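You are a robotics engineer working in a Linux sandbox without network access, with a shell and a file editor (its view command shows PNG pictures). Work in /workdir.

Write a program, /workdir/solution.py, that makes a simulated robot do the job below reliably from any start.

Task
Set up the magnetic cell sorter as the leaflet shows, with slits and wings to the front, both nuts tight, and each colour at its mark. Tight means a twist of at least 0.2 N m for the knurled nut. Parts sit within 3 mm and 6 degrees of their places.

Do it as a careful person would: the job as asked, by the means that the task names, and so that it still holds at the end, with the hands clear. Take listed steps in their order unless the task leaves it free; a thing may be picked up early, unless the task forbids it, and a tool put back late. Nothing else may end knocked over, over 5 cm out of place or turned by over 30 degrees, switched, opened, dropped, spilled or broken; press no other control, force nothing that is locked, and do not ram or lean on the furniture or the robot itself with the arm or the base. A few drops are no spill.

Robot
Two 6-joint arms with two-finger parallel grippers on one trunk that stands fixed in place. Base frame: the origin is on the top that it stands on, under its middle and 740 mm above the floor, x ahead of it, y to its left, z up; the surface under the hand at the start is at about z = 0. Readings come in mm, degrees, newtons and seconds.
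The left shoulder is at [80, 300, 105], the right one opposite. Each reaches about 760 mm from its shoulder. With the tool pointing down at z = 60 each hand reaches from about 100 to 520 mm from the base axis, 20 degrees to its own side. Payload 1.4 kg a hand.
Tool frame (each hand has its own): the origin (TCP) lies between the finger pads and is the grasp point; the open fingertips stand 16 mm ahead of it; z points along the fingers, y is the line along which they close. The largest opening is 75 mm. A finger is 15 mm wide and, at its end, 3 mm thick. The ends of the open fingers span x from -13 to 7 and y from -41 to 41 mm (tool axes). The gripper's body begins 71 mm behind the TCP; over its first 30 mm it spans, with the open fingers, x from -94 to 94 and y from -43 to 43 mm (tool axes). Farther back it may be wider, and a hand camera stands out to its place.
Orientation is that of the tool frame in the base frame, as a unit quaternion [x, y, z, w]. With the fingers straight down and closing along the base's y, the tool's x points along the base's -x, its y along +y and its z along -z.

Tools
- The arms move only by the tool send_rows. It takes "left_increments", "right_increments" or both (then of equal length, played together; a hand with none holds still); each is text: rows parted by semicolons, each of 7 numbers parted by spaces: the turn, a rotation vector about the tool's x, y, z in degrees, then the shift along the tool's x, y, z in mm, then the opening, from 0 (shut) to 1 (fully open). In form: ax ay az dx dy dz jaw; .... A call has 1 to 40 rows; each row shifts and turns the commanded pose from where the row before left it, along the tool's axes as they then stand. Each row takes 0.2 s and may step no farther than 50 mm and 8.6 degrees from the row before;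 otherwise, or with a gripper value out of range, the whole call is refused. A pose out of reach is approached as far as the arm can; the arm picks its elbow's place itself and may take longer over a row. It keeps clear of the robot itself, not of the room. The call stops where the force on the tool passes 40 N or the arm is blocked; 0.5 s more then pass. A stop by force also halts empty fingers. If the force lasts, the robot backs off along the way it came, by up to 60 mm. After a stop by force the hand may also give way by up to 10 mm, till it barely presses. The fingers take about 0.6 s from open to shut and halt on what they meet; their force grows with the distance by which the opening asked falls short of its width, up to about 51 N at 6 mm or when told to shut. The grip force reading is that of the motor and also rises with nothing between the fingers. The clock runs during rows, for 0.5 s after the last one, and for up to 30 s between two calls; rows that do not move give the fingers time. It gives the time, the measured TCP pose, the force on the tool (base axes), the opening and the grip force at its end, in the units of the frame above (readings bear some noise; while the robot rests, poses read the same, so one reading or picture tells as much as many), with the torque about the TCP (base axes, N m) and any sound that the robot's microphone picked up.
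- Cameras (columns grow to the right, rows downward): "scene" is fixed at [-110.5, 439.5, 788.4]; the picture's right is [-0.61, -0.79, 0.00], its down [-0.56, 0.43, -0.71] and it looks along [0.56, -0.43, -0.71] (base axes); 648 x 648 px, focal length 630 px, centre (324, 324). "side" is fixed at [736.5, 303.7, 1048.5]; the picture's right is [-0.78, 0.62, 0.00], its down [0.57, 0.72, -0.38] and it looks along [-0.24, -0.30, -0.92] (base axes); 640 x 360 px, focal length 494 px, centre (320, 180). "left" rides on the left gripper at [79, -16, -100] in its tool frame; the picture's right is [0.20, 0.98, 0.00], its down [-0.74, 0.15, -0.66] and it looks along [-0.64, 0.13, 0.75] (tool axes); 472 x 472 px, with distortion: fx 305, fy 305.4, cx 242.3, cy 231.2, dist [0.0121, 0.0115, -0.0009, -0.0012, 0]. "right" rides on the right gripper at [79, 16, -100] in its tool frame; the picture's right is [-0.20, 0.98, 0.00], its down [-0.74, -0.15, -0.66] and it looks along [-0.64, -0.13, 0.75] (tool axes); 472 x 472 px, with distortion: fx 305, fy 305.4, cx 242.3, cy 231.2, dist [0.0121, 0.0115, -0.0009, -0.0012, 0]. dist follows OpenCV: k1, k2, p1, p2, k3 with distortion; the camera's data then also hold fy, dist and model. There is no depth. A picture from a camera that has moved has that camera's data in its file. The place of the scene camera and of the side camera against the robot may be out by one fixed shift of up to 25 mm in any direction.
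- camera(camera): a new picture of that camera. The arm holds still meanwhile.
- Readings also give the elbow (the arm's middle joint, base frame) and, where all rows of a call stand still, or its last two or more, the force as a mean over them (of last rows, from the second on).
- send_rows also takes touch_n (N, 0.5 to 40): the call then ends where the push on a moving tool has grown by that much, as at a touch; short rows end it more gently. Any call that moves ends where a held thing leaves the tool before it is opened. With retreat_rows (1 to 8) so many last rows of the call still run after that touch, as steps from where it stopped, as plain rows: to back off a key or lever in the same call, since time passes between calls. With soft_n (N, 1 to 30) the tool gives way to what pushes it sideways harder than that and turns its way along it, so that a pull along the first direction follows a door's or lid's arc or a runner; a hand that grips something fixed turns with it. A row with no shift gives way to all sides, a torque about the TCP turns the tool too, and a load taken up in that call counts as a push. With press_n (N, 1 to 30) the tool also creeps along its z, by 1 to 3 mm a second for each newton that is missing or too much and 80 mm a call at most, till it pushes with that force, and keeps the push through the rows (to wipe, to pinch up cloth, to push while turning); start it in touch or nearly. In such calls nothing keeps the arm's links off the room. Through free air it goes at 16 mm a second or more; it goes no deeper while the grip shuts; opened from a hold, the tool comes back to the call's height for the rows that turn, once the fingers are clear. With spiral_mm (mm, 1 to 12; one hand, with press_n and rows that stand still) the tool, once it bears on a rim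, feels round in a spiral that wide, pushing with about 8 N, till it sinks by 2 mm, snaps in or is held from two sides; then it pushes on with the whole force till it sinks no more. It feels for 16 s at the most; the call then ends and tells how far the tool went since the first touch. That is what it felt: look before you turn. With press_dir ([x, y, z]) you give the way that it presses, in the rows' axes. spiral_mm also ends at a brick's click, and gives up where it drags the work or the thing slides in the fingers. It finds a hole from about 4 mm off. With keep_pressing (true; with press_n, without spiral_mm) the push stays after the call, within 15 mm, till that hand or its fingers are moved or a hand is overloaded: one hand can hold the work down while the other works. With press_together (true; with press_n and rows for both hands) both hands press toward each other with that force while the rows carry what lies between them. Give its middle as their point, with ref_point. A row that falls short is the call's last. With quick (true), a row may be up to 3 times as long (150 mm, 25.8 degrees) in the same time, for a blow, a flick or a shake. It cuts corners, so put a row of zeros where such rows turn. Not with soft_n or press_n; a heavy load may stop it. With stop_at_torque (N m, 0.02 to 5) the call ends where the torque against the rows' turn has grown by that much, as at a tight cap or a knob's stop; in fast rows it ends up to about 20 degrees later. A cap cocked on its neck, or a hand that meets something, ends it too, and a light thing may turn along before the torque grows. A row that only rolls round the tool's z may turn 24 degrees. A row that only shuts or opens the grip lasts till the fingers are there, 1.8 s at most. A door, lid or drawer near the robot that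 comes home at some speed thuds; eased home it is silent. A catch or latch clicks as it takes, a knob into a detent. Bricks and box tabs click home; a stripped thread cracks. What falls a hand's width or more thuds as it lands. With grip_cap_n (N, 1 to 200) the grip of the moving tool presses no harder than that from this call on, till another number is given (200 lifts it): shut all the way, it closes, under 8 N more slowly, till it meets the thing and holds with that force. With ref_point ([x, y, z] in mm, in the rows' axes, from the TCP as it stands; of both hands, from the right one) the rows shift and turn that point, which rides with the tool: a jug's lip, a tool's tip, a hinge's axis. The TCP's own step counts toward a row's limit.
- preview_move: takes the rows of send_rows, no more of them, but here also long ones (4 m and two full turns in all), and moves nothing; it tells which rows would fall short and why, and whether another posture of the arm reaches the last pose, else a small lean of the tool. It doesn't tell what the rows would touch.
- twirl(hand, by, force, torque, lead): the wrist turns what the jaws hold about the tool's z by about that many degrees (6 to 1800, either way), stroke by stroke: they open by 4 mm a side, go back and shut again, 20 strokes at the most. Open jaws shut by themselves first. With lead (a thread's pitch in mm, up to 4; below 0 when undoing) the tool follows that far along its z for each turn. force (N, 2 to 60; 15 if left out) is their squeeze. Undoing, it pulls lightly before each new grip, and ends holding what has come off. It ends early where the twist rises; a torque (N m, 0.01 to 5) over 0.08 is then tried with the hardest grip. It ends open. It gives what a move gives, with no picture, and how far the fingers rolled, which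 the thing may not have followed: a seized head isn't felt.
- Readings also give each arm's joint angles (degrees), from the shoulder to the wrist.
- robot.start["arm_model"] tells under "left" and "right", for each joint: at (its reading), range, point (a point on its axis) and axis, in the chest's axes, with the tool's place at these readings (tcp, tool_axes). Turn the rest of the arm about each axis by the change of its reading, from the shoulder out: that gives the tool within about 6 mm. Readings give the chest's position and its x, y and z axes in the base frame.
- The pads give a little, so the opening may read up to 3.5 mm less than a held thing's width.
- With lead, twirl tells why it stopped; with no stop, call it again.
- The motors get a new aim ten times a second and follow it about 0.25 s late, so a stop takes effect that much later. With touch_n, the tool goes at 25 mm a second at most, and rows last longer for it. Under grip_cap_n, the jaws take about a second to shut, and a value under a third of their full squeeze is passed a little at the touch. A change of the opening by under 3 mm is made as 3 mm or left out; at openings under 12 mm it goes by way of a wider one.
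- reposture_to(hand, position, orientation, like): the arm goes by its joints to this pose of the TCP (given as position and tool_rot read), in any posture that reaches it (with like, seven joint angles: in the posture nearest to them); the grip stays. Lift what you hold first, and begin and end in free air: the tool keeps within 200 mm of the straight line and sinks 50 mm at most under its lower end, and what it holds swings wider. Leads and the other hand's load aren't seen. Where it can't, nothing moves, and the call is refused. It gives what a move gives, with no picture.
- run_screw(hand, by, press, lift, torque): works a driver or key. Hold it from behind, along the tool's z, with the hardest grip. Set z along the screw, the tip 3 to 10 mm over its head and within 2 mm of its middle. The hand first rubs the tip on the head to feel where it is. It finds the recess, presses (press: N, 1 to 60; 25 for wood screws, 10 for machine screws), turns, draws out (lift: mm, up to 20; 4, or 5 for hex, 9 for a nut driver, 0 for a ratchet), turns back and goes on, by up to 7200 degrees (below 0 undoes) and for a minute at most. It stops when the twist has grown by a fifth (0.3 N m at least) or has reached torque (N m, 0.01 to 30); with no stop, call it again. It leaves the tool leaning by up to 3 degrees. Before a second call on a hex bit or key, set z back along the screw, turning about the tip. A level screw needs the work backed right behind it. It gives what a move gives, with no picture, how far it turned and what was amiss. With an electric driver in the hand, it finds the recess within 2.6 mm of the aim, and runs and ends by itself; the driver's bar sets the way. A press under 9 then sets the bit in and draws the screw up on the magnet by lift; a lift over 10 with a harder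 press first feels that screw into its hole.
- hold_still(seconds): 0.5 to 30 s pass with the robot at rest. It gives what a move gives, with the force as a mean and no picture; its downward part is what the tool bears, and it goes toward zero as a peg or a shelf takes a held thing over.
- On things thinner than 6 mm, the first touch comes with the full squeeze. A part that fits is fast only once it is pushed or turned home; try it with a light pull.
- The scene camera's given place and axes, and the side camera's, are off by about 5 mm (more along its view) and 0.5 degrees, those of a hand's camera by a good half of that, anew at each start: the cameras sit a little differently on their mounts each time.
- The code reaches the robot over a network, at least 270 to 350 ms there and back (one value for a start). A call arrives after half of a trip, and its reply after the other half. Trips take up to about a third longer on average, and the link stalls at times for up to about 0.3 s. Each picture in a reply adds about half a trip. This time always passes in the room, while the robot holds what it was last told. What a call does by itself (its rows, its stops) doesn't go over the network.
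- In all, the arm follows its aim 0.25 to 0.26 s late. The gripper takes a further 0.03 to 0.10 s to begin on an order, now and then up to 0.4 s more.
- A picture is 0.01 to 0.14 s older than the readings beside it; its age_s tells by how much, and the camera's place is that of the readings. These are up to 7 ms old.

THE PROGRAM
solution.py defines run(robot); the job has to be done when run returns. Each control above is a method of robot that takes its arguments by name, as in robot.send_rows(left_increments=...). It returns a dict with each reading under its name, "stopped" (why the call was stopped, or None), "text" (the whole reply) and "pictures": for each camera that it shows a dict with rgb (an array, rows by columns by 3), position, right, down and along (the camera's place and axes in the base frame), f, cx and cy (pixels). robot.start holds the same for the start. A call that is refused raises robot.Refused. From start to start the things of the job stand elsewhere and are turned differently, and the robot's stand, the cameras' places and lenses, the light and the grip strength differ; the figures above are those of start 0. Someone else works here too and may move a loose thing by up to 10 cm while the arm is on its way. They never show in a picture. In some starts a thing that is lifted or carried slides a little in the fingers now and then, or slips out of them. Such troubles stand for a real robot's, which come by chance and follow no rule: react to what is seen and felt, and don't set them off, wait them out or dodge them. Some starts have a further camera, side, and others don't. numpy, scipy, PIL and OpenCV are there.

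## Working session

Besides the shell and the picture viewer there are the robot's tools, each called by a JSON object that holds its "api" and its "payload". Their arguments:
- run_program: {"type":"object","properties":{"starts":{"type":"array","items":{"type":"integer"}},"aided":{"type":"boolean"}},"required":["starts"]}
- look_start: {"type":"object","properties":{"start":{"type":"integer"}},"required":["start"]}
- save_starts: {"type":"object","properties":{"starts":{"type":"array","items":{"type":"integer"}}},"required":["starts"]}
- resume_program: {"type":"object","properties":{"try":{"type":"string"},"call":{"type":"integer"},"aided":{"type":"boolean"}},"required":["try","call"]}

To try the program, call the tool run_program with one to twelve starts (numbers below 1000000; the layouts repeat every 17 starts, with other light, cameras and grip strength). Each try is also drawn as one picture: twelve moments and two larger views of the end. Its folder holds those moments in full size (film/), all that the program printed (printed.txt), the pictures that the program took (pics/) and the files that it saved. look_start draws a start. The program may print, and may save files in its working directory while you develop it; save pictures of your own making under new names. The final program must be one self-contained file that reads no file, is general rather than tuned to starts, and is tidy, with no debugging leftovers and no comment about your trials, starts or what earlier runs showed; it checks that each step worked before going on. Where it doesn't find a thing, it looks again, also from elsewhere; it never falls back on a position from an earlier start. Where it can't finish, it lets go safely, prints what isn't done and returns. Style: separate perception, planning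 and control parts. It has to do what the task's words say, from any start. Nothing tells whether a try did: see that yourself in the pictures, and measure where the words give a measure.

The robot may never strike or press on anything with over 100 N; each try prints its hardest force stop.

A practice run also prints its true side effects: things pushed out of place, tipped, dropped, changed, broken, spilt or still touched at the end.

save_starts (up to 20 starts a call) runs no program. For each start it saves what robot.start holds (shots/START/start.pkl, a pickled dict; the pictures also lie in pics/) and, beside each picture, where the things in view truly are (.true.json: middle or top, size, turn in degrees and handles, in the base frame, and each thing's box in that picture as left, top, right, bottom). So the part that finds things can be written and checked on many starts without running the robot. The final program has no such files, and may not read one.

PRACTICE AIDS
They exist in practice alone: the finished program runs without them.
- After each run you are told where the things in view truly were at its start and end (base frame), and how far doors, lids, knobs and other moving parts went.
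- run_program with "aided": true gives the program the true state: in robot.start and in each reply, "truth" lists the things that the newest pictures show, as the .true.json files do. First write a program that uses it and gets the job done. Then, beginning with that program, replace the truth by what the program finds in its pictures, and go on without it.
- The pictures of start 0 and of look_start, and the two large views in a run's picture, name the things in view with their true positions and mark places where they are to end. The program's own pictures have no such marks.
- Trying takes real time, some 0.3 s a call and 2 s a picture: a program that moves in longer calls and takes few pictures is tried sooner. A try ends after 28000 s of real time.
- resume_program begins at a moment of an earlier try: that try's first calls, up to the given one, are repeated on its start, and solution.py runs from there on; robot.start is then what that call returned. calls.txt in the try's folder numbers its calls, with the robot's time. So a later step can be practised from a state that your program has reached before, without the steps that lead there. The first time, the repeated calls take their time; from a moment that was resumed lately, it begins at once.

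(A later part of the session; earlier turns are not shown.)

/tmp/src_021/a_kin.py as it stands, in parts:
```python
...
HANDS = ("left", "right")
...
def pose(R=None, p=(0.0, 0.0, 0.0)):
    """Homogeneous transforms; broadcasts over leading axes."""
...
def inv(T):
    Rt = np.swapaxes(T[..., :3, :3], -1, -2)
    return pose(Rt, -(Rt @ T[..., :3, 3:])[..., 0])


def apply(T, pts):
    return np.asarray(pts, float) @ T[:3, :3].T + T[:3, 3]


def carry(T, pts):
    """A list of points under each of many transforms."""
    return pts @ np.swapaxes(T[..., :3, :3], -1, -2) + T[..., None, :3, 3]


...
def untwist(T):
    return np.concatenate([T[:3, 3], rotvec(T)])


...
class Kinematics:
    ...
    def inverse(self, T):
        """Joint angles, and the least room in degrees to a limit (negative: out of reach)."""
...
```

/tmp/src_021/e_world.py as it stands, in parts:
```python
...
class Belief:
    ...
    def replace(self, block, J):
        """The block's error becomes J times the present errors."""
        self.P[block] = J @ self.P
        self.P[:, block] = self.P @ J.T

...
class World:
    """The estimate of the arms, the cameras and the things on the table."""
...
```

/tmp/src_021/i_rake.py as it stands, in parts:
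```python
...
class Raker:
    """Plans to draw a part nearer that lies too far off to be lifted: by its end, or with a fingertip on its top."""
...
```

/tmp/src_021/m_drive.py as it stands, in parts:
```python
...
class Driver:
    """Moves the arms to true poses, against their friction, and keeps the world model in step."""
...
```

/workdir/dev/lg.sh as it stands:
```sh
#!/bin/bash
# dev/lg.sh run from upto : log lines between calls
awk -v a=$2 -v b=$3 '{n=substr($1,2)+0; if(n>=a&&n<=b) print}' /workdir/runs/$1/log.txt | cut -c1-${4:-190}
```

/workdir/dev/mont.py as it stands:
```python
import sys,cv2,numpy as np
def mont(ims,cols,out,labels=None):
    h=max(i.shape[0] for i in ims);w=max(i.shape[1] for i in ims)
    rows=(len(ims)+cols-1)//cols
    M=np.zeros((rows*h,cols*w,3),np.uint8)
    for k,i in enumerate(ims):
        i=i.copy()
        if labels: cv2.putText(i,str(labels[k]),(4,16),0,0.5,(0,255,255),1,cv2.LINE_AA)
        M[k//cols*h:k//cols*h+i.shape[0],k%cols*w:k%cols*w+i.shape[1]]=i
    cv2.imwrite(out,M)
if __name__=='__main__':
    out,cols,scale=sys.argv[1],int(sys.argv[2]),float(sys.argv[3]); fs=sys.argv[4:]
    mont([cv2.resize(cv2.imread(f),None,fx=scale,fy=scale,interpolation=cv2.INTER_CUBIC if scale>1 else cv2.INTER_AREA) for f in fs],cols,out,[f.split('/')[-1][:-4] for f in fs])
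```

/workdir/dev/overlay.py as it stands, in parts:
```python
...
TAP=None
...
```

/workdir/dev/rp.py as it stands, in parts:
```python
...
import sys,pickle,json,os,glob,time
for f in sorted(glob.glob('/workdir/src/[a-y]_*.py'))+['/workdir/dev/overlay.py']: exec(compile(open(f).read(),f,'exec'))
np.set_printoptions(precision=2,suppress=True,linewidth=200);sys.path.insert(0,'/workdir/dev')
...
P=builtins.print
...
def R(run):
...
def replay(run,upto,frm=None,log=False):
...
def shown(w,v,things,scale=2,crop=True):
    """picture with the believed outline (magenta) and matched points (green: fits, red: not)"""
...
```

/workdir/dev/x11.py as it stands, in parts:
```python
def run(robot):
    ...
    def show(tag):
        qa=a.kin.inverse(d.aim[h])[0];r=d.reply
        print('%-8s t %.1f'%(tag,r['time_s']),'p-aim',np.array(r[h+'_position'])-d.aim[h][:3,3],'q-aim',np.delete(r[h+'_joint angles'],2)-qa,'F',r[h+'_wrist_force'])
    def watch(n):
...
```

```bash
cd /workdir; cat > /tmp/q3.py <<'E'
import sys
src=open('/workdir/dev/rp.py').read().replace("/workdir/src/","/tmp/src_021/")
exec(src)
def hook(s,hand,aims,path=(),**o): pass
oldsend=Driver.send
def send(s,hand,aims,path=(),**o):
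    r=oldsend(s,hand,aims,path,**o)
    if ON[0]<=TAP.n<=ON[1]:
        arm=s.world.arms[hand];t=JOB.handler.touched
        tip=carry(arm.pose(),Raker.TIP);tip=tip[tip[:,2]<tip[:,2].min()+1.5].mean(0)
        P(TAP.n,'q',arm.q.round(1),'aim-q',(arm.kin.inverse(s.aim[hand])[0]-arm.q).round(1),'tip in part',apply(inv(t.pose()),tip).round(1) if t else '', 'F',s.reply[hand+'_wrist_force'])
    return r
Driver.send=send
for run,a,b in (('021_start5',169,175),('021_start5',231,239),('021_start5',247,255),('021_start12',33,39),('021_start10',82,89)):
    ON=(a,b);P(run);replay(run,b,a-1)
E
ls /tmp/src_021 | head -3; OMP_NUM_THREADS=1 python /tmp/q3.py
```

```text
a_kin.py
b_shape.py
c_parts.py
021_start5
169 q [ 8.  65.9 36.1 22.2 87.9 87.8] aim-q [-0.   1.2 -0.1 -0.2  0.3  0.6] tip in part [-78.6  23.2  61.4] F [5.9, -1.1, 1.1]
171 q [ 7.8 67.  40.3 18.9 87.5 87.9] aim-q [-0.2  0.4  0.4 -0.6 -0.1  0.5] tip in part [-82.1  21.4  28.7] F [-8.0, 0.5, 0.9]
172 q [ 7.9 66.8 39.6 19.8 87.7 88. ] aim-q [ 0.1 -0.9  0.5 -0.8  0.6  0. ] tip in part [-82.5  21.4  31.8] F [-10.6, 0.4, -0.9]
173 q [ 7.8 66.5 40.6 20.7 87.8 87.6] aim-q [ 0.2  1.6  2.2  5.9  1.4 -1.2] tip in part [-85.9  17.1  25. ] F [4.4, -1.1, 4.0]
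174 q [ -3.2  31.6 107.8  -6.   79.9  79.2] aim-q [-0.2 -0.4  1.4  3.2  0.9 -0.2] tip in part [-239.3  -93.8   -0. ] F [2.1, -1.4, 0.9]
175 q [ -3.1  31.6 108.   -6.3  79.8  79.2] aim-q [ 0.1  0.1 -0.2  0.2 -0.   0. ] tip in part [-239.1  -93.3    0.5] F [-3.5, -0.8, 0.1]
021_start5
231 q [  14.6   61.4   39.6   33.8   87.9 -108.2] aim-q [ 0.5  1.1 -1.1  0.2  0.2  0.1] tip in part [-77.9  23.3  57.2] F [-12.3, 3.7, -1.1]
233 q [  14.7   62.1   44.1   29.8   87.4 -108.4] aim-q [ 0.5  0.1 -0.6  0.3 -0.1  0.3] tip in part [-77.7  18.9  28.5] F [-7.7, 1.4, -1.0]
234 q [  14.6   61.9   44.3   29.6   87.4 -108.2] aim-q [ 0.4 -0.9 -0.7  0.4  0.2  0.3] tip in part [-77.5  18.7  28.9] F [4.7, -1.6, 0.1]
235 q [  14.6   61.8   44.4   29.6   87.4 -108.2] aim-q [ 0.4 -1.  -0.6  0.3  0.2  0.5] tip in part [-77.5  18.5  28.8] F [1.6, 0.1, -0.9]
236 q [  14.5   62.1   43.9   29.9   87.4 -108.3] aim-q [ 0.4 -1.4 -0.  -0.1  0.1  0.5] tip in part [-77.3  18.6  29.7] F [5.0, -1.5, -1.8]
237 q [  14.5   62.1   44.5   30.1   87.3 -108. ] aim-q [ 0.3  1.3  1.1  7.6 -0.7  1.4] tip in part [-79.1  16.8  24.8] F [1.2, -0.9, 2.2]
238 q [  15.3   32.1   97.5    8.    87.4 -107.1] aim-q [0.6 0.7 2.  6.1 0.  1.6] tip in part [-163.7  -69.3   25.8] F [6.6, -1.3, 3.5]
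239 q [  15.2   32.    97.6    7.7   87.4 -107.3] aim-q [ 0.4  0.  -0.6  0.5  0.1  0.6] tip in part [-163.   -68.8   27.4] F [-6.1, 1.9, -0.3]
021_start5
247 q [ -0.5 -15.9  80.   82.7  91.3  -0. ] aim-q [ 0.6 -0.2 -0.1  1.1  0.8  1.3] tip in part [-429.3  -39.9  273.3] F [0.0, -0.2, 0.2]
248 q [ 21.1  71.   35.5  18.2 138.6  82.6] aim-q [ 0.2  1.2 -0.4 -0.3  0.5  0.3] tip in part [ 191.6 -189.1   41.5] F [-0.6, -0.3, 1.0]
250 q [ 21.5  73.1  37.1  15.7 138.5  82.6] aim-q [ 0.3  1.   0.3 -0.5 -0.4  0.3] tip in part [ 2.  -1.2 16.2] F [4.0, 2.0, 0.2]
251 q [ 21.4  72.9  37.8  14.5 138.5  82.4] aim-q [ 0.1  0.4 -0.3 -0.4  0.  -0.4] tip in part [ 2.7 -0.2 16.5] F [-7.6, -3.4, 1.0]
252 q [ 21.5  73.1  37.6  13.7 139.   82.2] aim-q [-0.1  0.1  0.5 -0.6  0.3 -0.4] tip in part [ 4.5 -1.3 18.7] F [-8.4, -4.6, 0.6]
253 q [ 21.4  73.3  37.1  16.1 138.3  82.2] aim-q [ 0.1  2.2  0.2  4.4 -1.9 -0.1] tip in part [ 0.4 -0.6 11.5] F [-4.5, -2.5, 2.9]
254 q [ 26.7  50.8  82.6  -1.6 141.9  87.6] aim-q [ 0.7 -0.3  1.2  3.  -0.5 -0.2] tip in part [-98.6  10.4  -0.1] F [6.6, 1.9, 0.7]
255 q [ 26.6  50.8  82.7  -1.8 142.1  87.6] aim-q [ 0.1  0.3  0.2  0.2 -0.1  0.1] tip in part [-98.7  10.8   0.3] F [-0.9, 1.1, 0.1]
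021_start12
33 q [ 18.6  68.3  33.4  23.6 108.1  70.8] aim-q [ 0.3  1.2 -0.9 -0.7  0.6  0.4] tip in part  F [-2.2, -1.3, 0.5]
35 q [ 19.   68.4  38.2  18.5 108.3  70.4] aim-q [ 0.3 -0.  -0.2 -0.1  0.3 -0.1] tip in part [ 4.2 -1.5 20.3] F [7.1, 1.6, 1.0]
36 q [ 19.1  68.6  39.   19.  108.1  70.5] aim-q [ 0.1  2.1  0.3  4.  -0.  -0.3] tip in part [-0.2 -1.  11. ] F [-8.9, -3.6, 3.5]
37 q [ 25.7  37.1  97.5  -6.2 113.9  75.5] aim-q [ 0.5  0.2  1.6  3.4 -0.1 -0.6] tip in part [-136.1    6.1   11.8] F [5.8, 1.3, 2.2]
38 q [ 25.7  37.1  97.5  -6.4 114.   75.4] aim-q [-0.1  0.1 -0.   0.2 -0.1 -0. ] tip in part [-135.5    6.    12.4] F [-2.6, -1.1, 0.0]
39 q [ 25.5  33.4  93.4   2.1 113.9  75.4] aim-q [-0.1 -1.3 -0.7  0.6 -0.1 -0.2] tip in part [ 2.5 -2.7 49.5] F [-0.3, -0.6, -2.9]
021_start10
82 q [ 24.6  68.7  30.1  28.6  98.9 -80.1] aim-q [ 0.1  1.5 -2.2  0.2 -0.3 -0.5] tip in part [ 4.8 -1.2 41.6] F [-15.5, -7.3, -1.8]
84 q [ 24.8  71.   33.   24.1  99.  -80.1] aim-q [ 0.1 -1.6  1.4  0.  -0.1 -0.4] tip in part [-5.1 -2.3  5.3] F [5.4, 1.7, 0.2]
85 q [ 24.7  69.5  33.7  25.   99.  -80.2] aim-q [ 0.  -0.8 -1.   1.1  0.1 -0.1] tip in part [-7.4 -3.2 16.5] F [3.4, 1.0, -2.2]
86 q [ 24.6  69.6  32.7  25.6  98.9 -79.9] aim-q [ 0.  -1.2  0.5 -0.6  0.1  0.2] tip in part [-6.5 -2.6 21.1] F [9.0, 3.7, 0.0]
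87 q [ 24.6  69.9  32.3  28.2  98.6 -79.5] aim-q [-0.  -0.5  3.8  0.1 -0.8 -0.2] tip in part [-13.6  -5.3  11.9] F [7.8, 3.8, 4.5]
88 q [ 27.8  52.6  69.   13.4 100.  -77. ] aim-q [ 0.2 -1.3  1.6 -1.   0.2  0.3] tip in part [-83.1  -7.5 -11.6] F [7.1, 2.9, -0.5]
89 q [ 27.6  52.6  67.6  13.2  99.9 -77. ] aim-q [ 0.2 -0.1  1.1  0.1  0.2 -0.1] tip in part [-76.7  -3.2  -1.1] F [-1.4, -1.5, 2.3]
```

```bash
cd /workdir; grep -v "look\|unsettled" runs/021_start11/log.txt | awk '{n=substr($1,2)+0; if(n>=95) print}' | cut -c1-135 | grep -v "Taking\|shut" | head -90
```

```text
[95 194s]  locate nut True (671 -124 -0) yaw 0 up 1.00 err(-2 3 -0)
[95 194s] >> Setting the bar aside.
[95 194s]  grasp left bar (476 211 15) tilt 44 grip (-23 -0 20) q (-2 21 108 33 49 -62)
[104 218s]  lay bar (380 -230) yaw -100
[117 248s] >> Moving the stand.
[117 248s]  tow left (-98+10.4j) (469 -22) -180 -> (474 15) -155
[117 248s]  grasp left stand (469 -22 77) tilt 50 grip (-98 10 72) q (34 41 73 17 89 0)
[125 270s]   drag miss (-1.7 -5.5 0.6 1.9 2.3 0.9) F (12 -9 -0)
[134 283s]  locate stand True (473 23 0) yaw -157 up 1.00 err(-2 -0 0) yaw -0
[134 283s] >> Moving the stand.
[134 283s]  tow right (98+10.4j) (473 23) -157 -> (442 -1) -154
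[134 283s]  grasp right stand (473 23 77) tilt 50 grip (98 10 72) q (40 6 123 2 90 0)
[144 306s]   drag miss (0.2 1.7 1.8 -1.5 2.0 -0.8) F (11 10 -2)
[154 328s]  locate stand True (446 -3 0) yaw -155 up 1.00 err(-1 1 0) yaw 1
[154 328s] >> Laying the rack down for another grip.
[154 328s]  grasp left rack (623 112 18) tilt 35 grip (23 0 28) q (15 49 60 40 74 -23)
[162 345s]  lay rack (230 -230) yaw 60
[172 362s]  grasp right rack (230 -230 18) tilt 8 grip (-21 -0 29) q (22 -17 140 52 85 -37)
[175 372s] >> Trouble: the rack is not where it was expected.
[183 382s]  locate rack True (204 -321 -0) yaw 59 up 1.00 err(0 -1 -0) yaw -180
[183 382s] >> Laying the rack down for another grip.
[183 382s]  grasp right rack (204 -321 18) tilt 0 grip (20 -0 29) q (11 -16 140 57 90 -48)
[191 397s]  lay rack (230 -170) yaw 0
[199 409s]  grasp right rack (228 -171 18) tilt 8 grip (-21 -0 29) q (37 -11 135 50 94 37)
[221 443s]   lower False (-0.3 0.8 3.4 0.3 -0.7 0.1) F (-8 -6 -3) q (37 51 48 73 89 11)
[234 458s]   lower True (0.5 -0.2 2.0 0.2 -0.6 -0.0) F (-0 0 -0) q (37 51 49 73 89 11)
[238 462s]  grasp left green tube (274 186 42) tilt 40 grip (-0 3 62) q (10 -18 135 50 52 -69)
[255 496s]   lower True (0.3 -1.0 -0.1 -0.1 0.1 0.1) F (1 -0 4) q (34 26 89 21 97 12)
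[259 500s]  grasp left orange tube (361 195 42) tilt 25 grip (-2 1 63) q (21 -4 122 38 95 11)
[280 532s]   lower True (-0.4 0.5 0.3 0.1 0.1 -0.1) F (3 -2 3) q (36 33 72 44 88 1)
[284 536s]  grasp right blue tube (230 181 42) tilt 30 grip (-1 -2 62) q (70 36 72 42 91 4)
[309 576s]   lower False (0.3 1.9 9.9 0.1 0.0 0.1) F (1 3 1) q (39 28 80 45 97 12)
[327 604s]   lower True (0.5 1.3 0.5 0.2 0.0 0.1) F (-1 -0 2) q (39 28 82 42 97 12)
[331 608s]  grasp left yellow tube (318 190 42) tilt 44 grip (-3 -1 62) q (40 -17 137 36 127 53)
[350 643s]   lower True (-1.0 0.4 0.3 -0.0 0.0 0.1) F (-1 2 2) q (40 12 110 10 70 -18)
[354 647s]  grasp right bar (381 -230 15) tilt 35 grip (3 -0 20) q (2 12 117 44 56 -76)
[371 677s] STOP stopped in row 1 (right hand): the arm was blocked; the commanded pose is now the measured one
[372 681s]   lower False (18.9 3.5 34.6 0.6 -4.0 -0.2) F (-9 -5 -6) q (38 26 65 58 96 11)
[373 684s] STOP stopped in row 6 (right hand): the arm was blocked; the commanded pose is now the measured one
[373 684s] >> Trouble: stopped in row 6 (right hand): the arm was blocked; the commanded pose is now the measured one.
[389 704s]   lower False (-3.0 -2.1 44.1 -0.4 1.3 0.1) F (5 4 -1) q (38 23 69 50 96 11)
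[406 728s]   lower False (-2.3 -0.9 42.6 -0.2 0.9 -0.0) F (5 4 -1) q (38 24 68 50 96 11)
[419 745s]   lower True (-0.7 -0.1 0.8 -0.0 -0.1 -0.1) F (4 3 -5) q (38 22 80 41 96 11)
[423 750s]  grasp right nut (671 -126 8) tilt 47 grip (-7 -4 17) q (13 57 56 22 78 -12)
[453 796s] >> Tightening the nut.
[647 1150s]   wrench False 0.08
[661 1174s]   wrench False 0.10
[672 1193s]   wrench True 0.62
[676 1198s]  grasp right nut (664 -75 8) tilt 47 grip (-5 -5 17) q (16 64 42 32 69 -20)
[683 1212s] >> Trouble: the hand has met something on its way to the grip.
[691 1228s]  locate nut True (665 -75 -0) yaw -0 up 1.00 err(124 -102 -142)
[691 1228s]  grasp right nut (665 -75 8) tilt 47 grip (-5 -5 17) q (16 64 42 32 69 -20)
[717 1270s] >> Tightening the nut.
[822 1514s]   wrench False 0.01
[838 1545s]   wrench False 0.06
[847 1562s]   wrench True 0.64
[851 1567s]  grasp left column (238 28 52) tilt 44 grip (-0 -3 72) q (53 -16 136 18 76 -13)
[879 1614s]   lower True (0.2 -0.9 0.8 -0.1 0.3 0.3) F (4 -1 3) q (26 28 66 45 63 -29)
[883 1618s] >> Laying the column down for another grip.
[883 1618s]  grasp right column (111 -10 52) tilt 15 grip (1 1 73) q (79 1 113 53 96 28)
[906 1660s]   lower False (0.2 0.2 4.7 -0.1 0.1 0.1) F (-1 1 3) q (60 18 92 56 91 12)
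[917 1679s]   lower True (0.3 -0.4 2.3 -0.2 0.0 0.2) F (1 3 5) q (60 18 92 56 91 12)
[921 1684s]  grasp right column (153 3 52) tilt 40 grip (3 2 72) q (79 -13 132 25 108 25)
[944 1724s]   lower True (-0.4 -1.1 0.2 -0.1 0.1 0.0) F (6 5 5) q (34 28 66 49 76 -18)
[948 1729s]  grasp right column (196 15 52) tilt 40 grip (3 2 72) q (71 -8 129 22 104 19)
[969 1764s]   lower False (-0.6 -1.9 26.1 -0.2 0.9 0.2) F (4 2 3) q (35 18 75 48 76 -17)
[981 1787s]   lower False (0.5 -0.3 26.2 -0.2 0.6 -0.0) F (6 4 7) q (35 18 73 50 76 -17)
[988 1799s]   lower False (-0.8 -0.1 25.8 -0.1 0.5 0.1) F (3 2 5) q (35 19 72 50 76 -17)
[995 1811s]   lower False (2.0 -0.0 26.0 -0.1 0.4 -0.0) F (6 4 6) q (35 19 72 51 77 -17)
[1004 1824s]   lower False (1.3 -1.1 25.7 -0.2 0.4 0.2) F (4 2 5) q (35 20 71 51 76 -17)
[1011 1834s]   lower False (0.3 0.2 25.4 -0.1 0.7 0.1) F (3 2 4) q (35 19 72 50 77 -17)
[1024 1852s]   lower False (-2.2 -1.3 25.4 -0.1 1.1 0.0) F (0 1 0) q (35 18 73 50 77 -17)
[1038 1870s]   lower False (2.5 0.7 25.9 0.1 0.2 0.1) F (4 3 5) q (35 19 73 50 77 -17)
[1039 1872s] >> Trouble: the column does not go into its seat.
[1042 1878s] >> Putting the column back.
[1057 1900s]   lower False (-1.0 -2.5 34.4 0.0 0.1 0.2) F (0 1 2) q (70 -10 123 29 103 16)
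[1075 1928s]   lower False (-2.3 -3.2 14.3 -0.3 0.3 0.1) F (-1 2 4) q (70 -10 128 23 104 17)
[1082 1938s]   lower False (-0.7 -1.1 32.7 0.0 -0.0 0.0) F (-1 0 2) q (71 -12 125 28 104 18)
[1090 1951s]   lower False (-0.1 -1.8 12.5 0.0 -0.1 0.2) F (-0 -2 -0) q (70 -10 128 23 103 18)
[1098 1963s]   lower False (-1.1 -2.6 24.7 -0.3 0.2 0.1) F (-1 -2 4) q (70 -11 126 25 104 18)
[1106 1974s]   lower False (-0.5 -2.3 32.5 -0.3 0.3 0.1) F (1 0 1) q (71 -12 125 27 104 18)
[1112 1984s]   lower False (-3.2 -4.9 24.0 -0.8 0.6 -0.0) F (2 1 3) q (71 -12 127 25 104 18)
[1125 2003s]   lower True (0.9 -0.6 1.1 0.2 -0.4 0.2) F (1 -1 3) q (70 -9 130 21 103 18)
[1129 2008s]  grasp right column (195 14 52) tilt 40 grip (3 2 72) q (71 -8 129 22 105 20)
[1150 2039s]   lower False (-0.1 0.1 28.7 -0.2 0.8 -0.1) F (4 2 5) q (35 20 70 53 78 -17)
[1164 2061s]   lower False (1.2 -0.2 24.7 -0.1 0.3 -0.0) F (4 3 5) q (35 19 72 52 77 -17)
[1173 2074s]   lower False (-0.2 0.0 24.5 -0.2 0.4 0.0) F (3 2 3) q (35 19 71 52 77 -17)
[1182 2087s]   lower False (2.2 0.6 26.8 -0.0 0.1 0.1) F (5 3 6) q (35 21 67 55 78 -17)
[1194 2102s]   lower False (1.3 0.5 26.8 -0.1 0.3 -0.0) F (2 2 4) q (35 21 68 55 78 -17)
[1200 2112s]   lower False (0.4 0.5 27.0 -0.1 0.5 0.0) F (3 2 6) q (35 21 68 55 78 -17)
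```

```bash
cd /workdir; grep -v "look\|unsettled" runs/021_start11/log.txt | awk '{n=substr($1,2)+0; if(n>=1200) print}' | cut -c1-125 | grep -v "Taking\|shut\|lower False" | tail -32; echo; dev/lg.sh 021_start15 93 135 150 | grep -v "look scene\|look side"
```

```text
[1512 2585s] >> Trouble: the column does not go into its seat.
[1515 2591s] >> Putting the column back.
[1550 2650s]   lower True (-0.5 -0.1 -0.5 0.1 -0.2 -0.0) F (-0 1 5) q (69 -9 128 24 102 17)
[1554 2654s]  grasp right column (197 13 52) tilt 40 grip (3 2 72) q (71 -7 128 23 107 23)
[1573 2686s]   lower True (0.1 -0.9 -0.2 0.0 -0.4 -0.1) F (-3 -3 -2) q (35 19 79 46 77 -17)
[1580 2700s]  grasp right column (239 23 52) tilt 40 grip (3 1 72) q (67 1 120 27 113 33)
[1604 2745s]   lower True (-1.7 -1.0 -0.1 0.2 0.2 0.1) F (4 4 3) q (39 9 91 41 89 -2)
[1611 2760s]  grasp right green strainer (538 -123 14) tilt 44 grip (-3 -1 23) q (21 29 101 7 94 5)
[1647 2819s]   lower True (-0.3 0.1 -1.9 -0.2 0.6 -0.0) F (9 5 5) q (35 29 59 47 87 -6)
[1656 2835s] >> Trouble: the green strainer is not where it was expected.
[1665 2850s]  locate green strainer True (543 -91 11) yaw -107 up -0.04 err(-1 2 -1) TILT 65
[1665 2850s] >> Laying the green strainer down for another grip.
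[1665 2850s]  grasp right green strainer (539 -104 10) tilt 47 grip (-8 0 27) q (12 40 82 31 50 -51)
[1676 2868s]  lay green strainer (200 -230) yaw 120
[1688 2891s] >> Trouble: the green strainer is not where it was expected.
[1697 2908s]  locate green strainer True (484 55 -0) yaw 0 up 1.00 err(125 -20 -0)
[1697 2908s] >> Trouble: no strainer can be brought to its seat.
[1706 2926s]  locate green strainer True (484 55 -0) yaw 0 up 1.00 err(125 -20 -0)
[1706 2926s] >> Trouble: no strainer can be brought to its seat.
[1714 2940s]  locate green strainer True (484 55 -0) yaw 0 up 1.00 err(125 -20 -0)
[1714 2940s] >> Trouble: no strainer can be brought to its seat.
[1722 2955s]  locate green strainer True (484 55 -0) yaw 0 up 1.00 err(125 -20 -0)
[1722 2955s] >> Trouble: no strainer can be brought to its seat.
[1730 2969s]  locate green strainer True (484 55 -0) yaw 0 up 1.00 err(125 -20 -0)
[1730 2969s] >> Trouble: no strainer can be brought to its seat.
[1738 2983s]  locate green strainer True (484 55 -0) yaw 0 up 1.00 err(125 -20 -0)
[1738 2983s] >> Trouble: no strainer can be brought to its seat.
[1746 2998s]  locate green strainer True (484 55 -0) yaw 0 up 1.00 err(125 -20 -0)
[1746 2998s] >> Trouble: no strainer can be brought to its seat.
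[1754 3012s]  locate green strainer True (484 55 -0) yaw 0 up 1.00 err(125 -20 -0)
[1754 3012s] >> Giving up: no strainer can be brought to its seat.
[1755 3017s] >> Not done: strainer 1, strainer 2, strainer 3, strainer 4.

[93 204s]   look left seen 1 missed ['rack'] | bar True err(2 -1 -0) yaw -1 stand None err(2 -2 0) yaw -0
[93 204s]  locate rack True (495 119 -0) yaw 94 up 1.00 err(2 -1 -0) yaw -0
[93 204s] >> Moving the stand.
[93 204s]  tow right (98+10.4j) (401 -70) 179 -> (429 -28) 148
[93 204s]  grasp right stand (401 -70 77) tilt 28 grip (98 10 98) q (40 -3 115 41 82 -15)
[96 218s]   look right seen 13 missed [] | stand True err(3 -2 0) yaw -0
[101 225s]   shut 13.8
[105 236s] STOP stopped in row 4 (right hand): the held thing left the tool; the commanded pose is now the measured one
[106 237s] >> Trouble: stopped in row 4 (right hand): the held thing left the tool; the commanded pose is now the measured one.
[114 247s]   look right seen 4 missed [] | stand None err(99 19 0) yaw 2
[116 252s]   look right seen 3 missed ['stand'] | stand False err(99 19 0) yaw 2
[116 252s]  locate stand True (400 -4 0) yaw 146 up 1.00 err(3 -1 0) yaw -0
[116 252s] >> Taking the rack.
[116 252s]  grasp left rack (496 119 18) tilt 8 grip (67 0 36) q (17 43 65 69 82 -69)
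[119 264s]   look left seen 5 missed [] | rack True err(3 -1 -0) yaw -0 stand True err(3 -1 0) yaw -0
[123 271s]   unsettled (2.0 -0.4 3.8 -1.1 -0.3 -0.0)
[124 272s]   shut 37.8
[130 285s]   look left seen 3 missed [] | rack True err(2 -0 -1) yaw 0 stand True err(3 -1 0) yaw -0 (-63.8 0.6 39.3)
```

```bash
cd /workdir; dev/lg.sh 021_start11 1611 1700 165 | grep -v "look scene\|look side"; cat > /tmp/q4.py <<'E'
exec(open('/workdir/dev/rp.py').read())
L=R('021_start11')
ns=[n for n in range(1611,1690) if L[n][0]=='camera' and L[n][1]['camera'] in HANDS]
P(ns)
ims=[cv2.imread(L[n][2]['file']) for n in ns]
mont([cv2.resize(i,(330,330)) for i in ims],5,'/tmp/m.png',[str(n) for n in ns])
for n in range(1640,1652):
    r=L[n][2]
    if 'right_position' in r: P(n,r['right_position'],r['right_gripper_width'],r['right_wrist_force'])
E
OMP_NUM_THREADS=1 python /tmp/q4.py
```

```text
[1611 2760s]   look left seen 8 missed [] | column True err(-2 -1 -1) yaw 2 stand True err(-1 -0 0) yaw 1
[1611 2760s] >> Taking the green strainer.
[1611 2760s]  grasp right green strainer (538 -123 14) tilt 44 grip (-3 -1 23) q (21 29 101 7 94 5)
[1614 2770s]   look right seen 3 missed [] | green strainer True err(-0 1 0) stand None err(-1 -0 0) yaw 1
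[1618 2777s]   unsettled (1.7 -1.9 3.2 0.6 -0.7 -0.1)
[1619 2779s]   shut 21.1
[1624 2787s]   unsettled (2.8 1.3 2.6 0.6 -0.2 0.0)
[1625 2787s]   look right seen 2 missed [] | green strainer None err(-1 0 1) stand None err(-1 -0 0) yaw 1 (9.5 0.0 17.4)
[1634 2797s]   unsettled (0.9 0.7 2.4 0.5 0.4 0.2)
[1636 2801s]   lower False (2.5 1.3 9.1 0.3 -1.5 -0.0) F (3 3 5) q (35 29 57 46 86 -6)
[1638 2803s]   look right seen 3 missed [] | green strainer True err(5 6 -4) TILT 4 stand None err(-1 -0 0) yaw 1 (7.1 0.1 26.7)
[1640 2807s]   look left seen 8 missed [] | green strainer None err(7 7 -4) TILT 4 stand True err(-1 -0 0) yaw 1 (5.9 0.1 28.4)
[1647 2819s]   lower True (-0.3 0.1 -1.9 -0.2 0.6 -0.0) F (9 5 5) q (35 29 59 47 87 -6)
[1651 2823s]   look right seen 3 missed ['green strainer'] | green strainer False err(-42 129 181) TILT 65 stand None err(-1 -0 0) yaw 1
[1653 2827s]   look right seen 7 missed ['green strainer'] | green strainer False err(-43 129 181) TILT 65 stand True err(-1 -0 0) yaw 1
[1656 2835s]   look left seen 9 missed ['green strainer'] | green strainer False err(-42 129 181) TILT 65 stand None err(-1 -0 0) yaw 1
[1656 2835s] >> Trouble: the green strainer is not where it was expected.
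[1662 2842s]   look left seen 12 missed ['green strainer'] | green strainer False err(-42 129 181) TILT 65 stand None err(-1 -0 0) yaw 1
[1665 2850s]   look right seen 9 missed ['green strainer'] | green strainer False err(-42 129 181) TILT 65 stand True err(-1 -0 0) yaw 1
[1665 2850s]  locate green strainer True (543 -91 11) yaw -107 up -0.04 err(-1 2 -1) TILT 65
[1665 2850s] >> Laying the green strainer down for another grip.
[1665 2850s]  grasp right green strainer (539 -104 10) tilt 47 grip (-8 0 27) q (12 40 82 31 50 -51)
[1667 2856s]   look right seen 9 missed [] | green strainer True err(-2 9 1) TILT 65 stand True err(-1 -0 0) yaw 1
[1671 2862s]   unsettled (-0.0 0.1 1.9 0.0 -0.6 -0.0)
[1674 2866s]   shut 24.1
[1676 2868s]  lay green strainer (200 -230) yaw 120
[1678 2874s]   look right seen 2 missed [] | green strainer None err(2 -1 -6) TILT 27 stand None err(-1 -0 0) yaw 1 (-13.8 0.0 24.4)
[1684 2883s]   look right seen 1 missed ['green strainer'] | green strainer False err(-0 13 3) TILT 65 stand None err(-1 -0 0) yaw 1
[1686 2886s]   look right seen 1 missed ['green strainer'] | green strainer False err(-0 13 3) TILT 65 stand None err(-1 -0 0) yaw 1
[1688 2891s]   look right seen 6 missed ['green strainer'] | green strainer False err(-0 13 3) TILT 65 stand True err(-1 -0 0) yaw 1
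[1688 2891s] >> Trouble: the green strainer is not where it was expected.
[1694 2900s]   look right seen 2 missed ['green strainer'] | green strainer False err(-1 4 3) TILT 65 stand None err(-1 1 0) yaw 1
[1697 2908s]   look left seen 2 missed ['green strainer'] | green strainer False err(-1 4 3) TILT 65 stand None err(-1 1 0) yaw 1
[1697 2908s]  locate green strainer True (484 55 -0) yaw 0 up 1.00 err(125 -20 -0)
[1697 2908s] >> Trouble: no strainer can be brought to its seat.
[1611, 1614, 1625, 1638, 1640, 1651, 1653, 1656, 1662, 1665, 1667, 1678, 1684, 1686, 1688]
1641 [493.3, 13.0, 228.0] 21.1 [-1.8, -1.0, -1.8]
1642 [489.4, 10.7, 215.5] 21.1 [6.1, 3.6, 2.9]
1643 [488.6, 11.1, 219.3] 21.1 [-0.9, -0.7, -1.5]
1644 [488.8, 10.6, 218.8] 21.1 [3.5, 2.7, 3.3]
1645 [489.6, 10.3, 218.9] 21.1 [0.7, 0.0, -0.1]
1646 [489.4, 10.8, 206.5] 21.1 [4.1, 2.3, 3.1]
1647 [489.0, 11.9, 201.9] 21.1 [9.0, 4.6, 4.7]
1648 [489.2, 11.0, 201.1] 21.1 [0.2, -0.6, -2.2]
1649 [488.5, 10.9, 201.0] 32.0 [-3.0, -1.6, -2.3]
1650 [472.6, -2.8, 247.3] 32.0 [-5.2, -3.1, -5.2]
```

View /tmp/m.png

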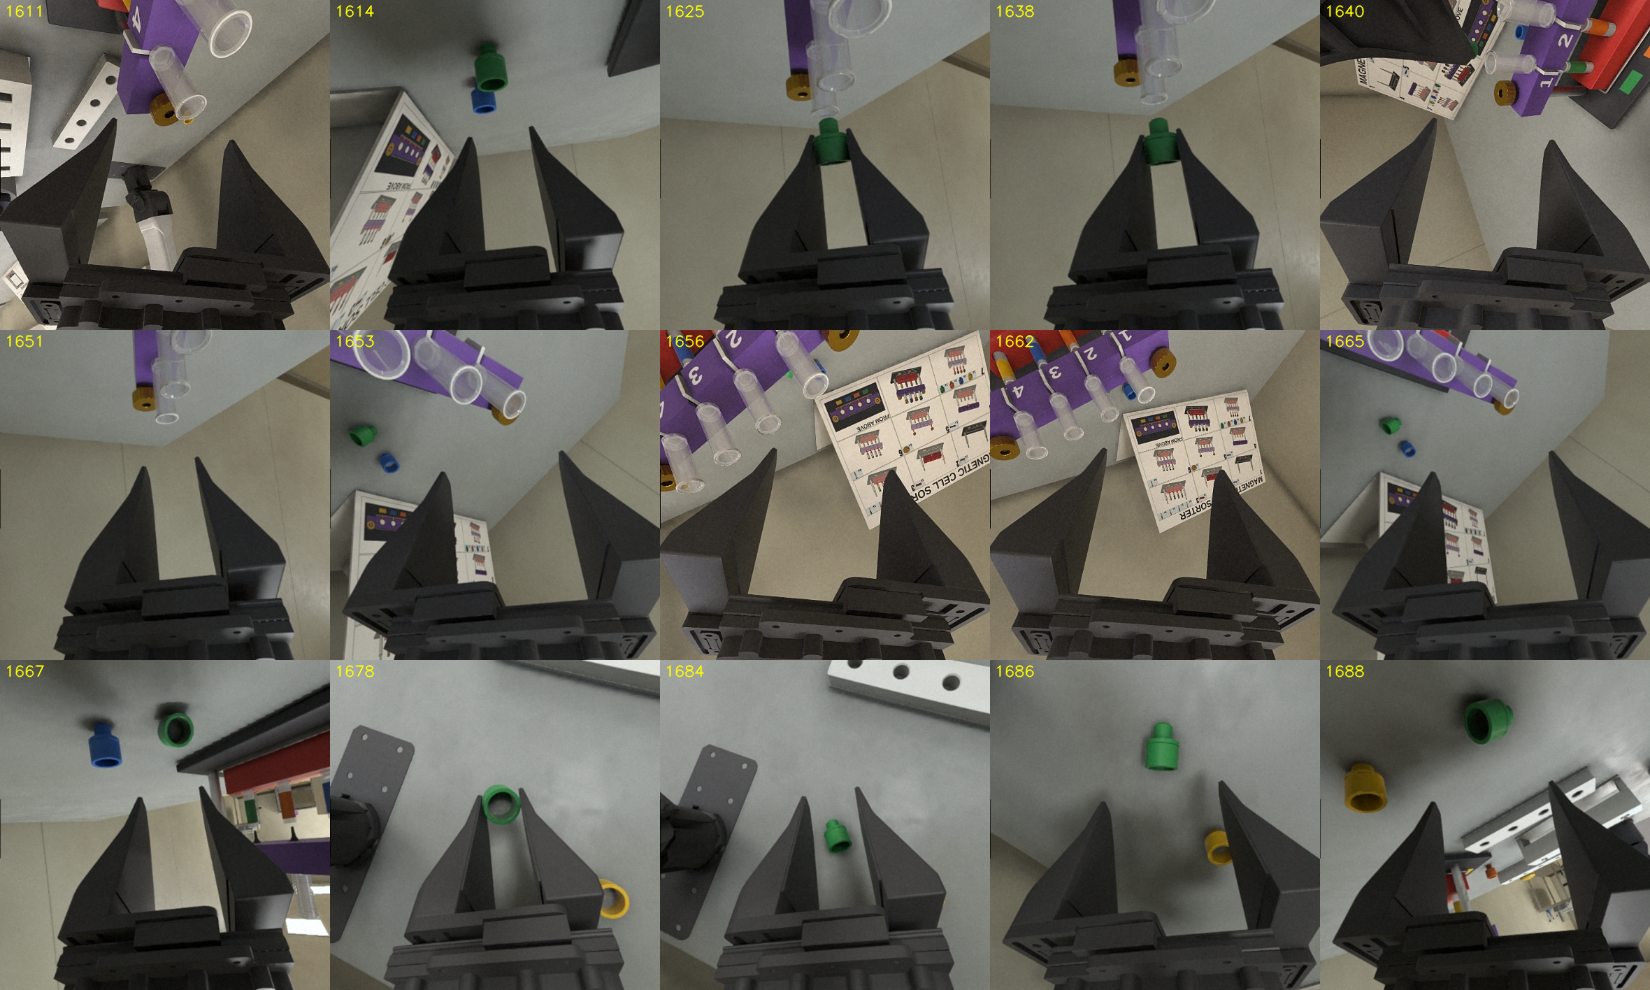

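```bash
cd /workdir; cat > /tmp/q5.py <<'E'
src=open('/workdir/dev/rp.py').read().replace("/workdir/src/","/tmp/src_021/")
exec(src)
ims=[];lab=[]
old=World.follow
def fol(s,view,thing,screens):
    f=old(s,view,thing,screens)
    if thing.held and TAP.n in (1625,1638,1640):
        P(TAP.n,thing.name,'q%.2f n%.0f w%.0f sh%.2f su%.0f'%(f.quality,f.count,f.weight.sum(),f.share,f.surprise),'move',untwist(inv(f.start)@f.A),'sd',np.sqrt(np.diag(f.S)))
        ims.append(shown(s,view,[thing],4));lab.append(str(TAP.n))
    return f
World.follow=fol
replay('021_start11',1641,1611)
mont(ims,4,'/tmp/m.png',lab)
E
OMP_NUM_THREADS=1 python /tmp/q5.py
```

```text
1625 green strainer q0.49 n22 w45 sh0.64 su7 move [ 1.51  0.62 -2.33  0.83 -2.22 -0.  ] sd [1.24 0.53 1.28 0.78 2.05 0.57]
1625 green strainer q0.63 n29 w46 sh0.63 su11 move [10.53  2.73 -5.72  0.4   2.93 -0.  ] sd [4.28 1.26 4.43 2.04 7.13 0.71]
1638 green strainer q0.67 n30 w45 sh0.63 su3 move [ 4.54  0.86 -0.85  0.33  0.28 -0.  ] sd [2.75 0.64 0.82 0.76 1.55 0.76]
1638 green strainer q0.66 n31 w46 sh0.63 su1 move [ 3.62  0.75 -0.64  0.34  0.12 -0.  ] sd [4.71 1.23 4.27 1.97 6.89 0.88]
1640 green strainer q0.08 n2 w26 sh0.32 su9 move [-8.59 -1.73  1.67  0.05 -0.33 -0.01] sd [2.92 0.71 0.7  0.63 1.16 0.88]
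```

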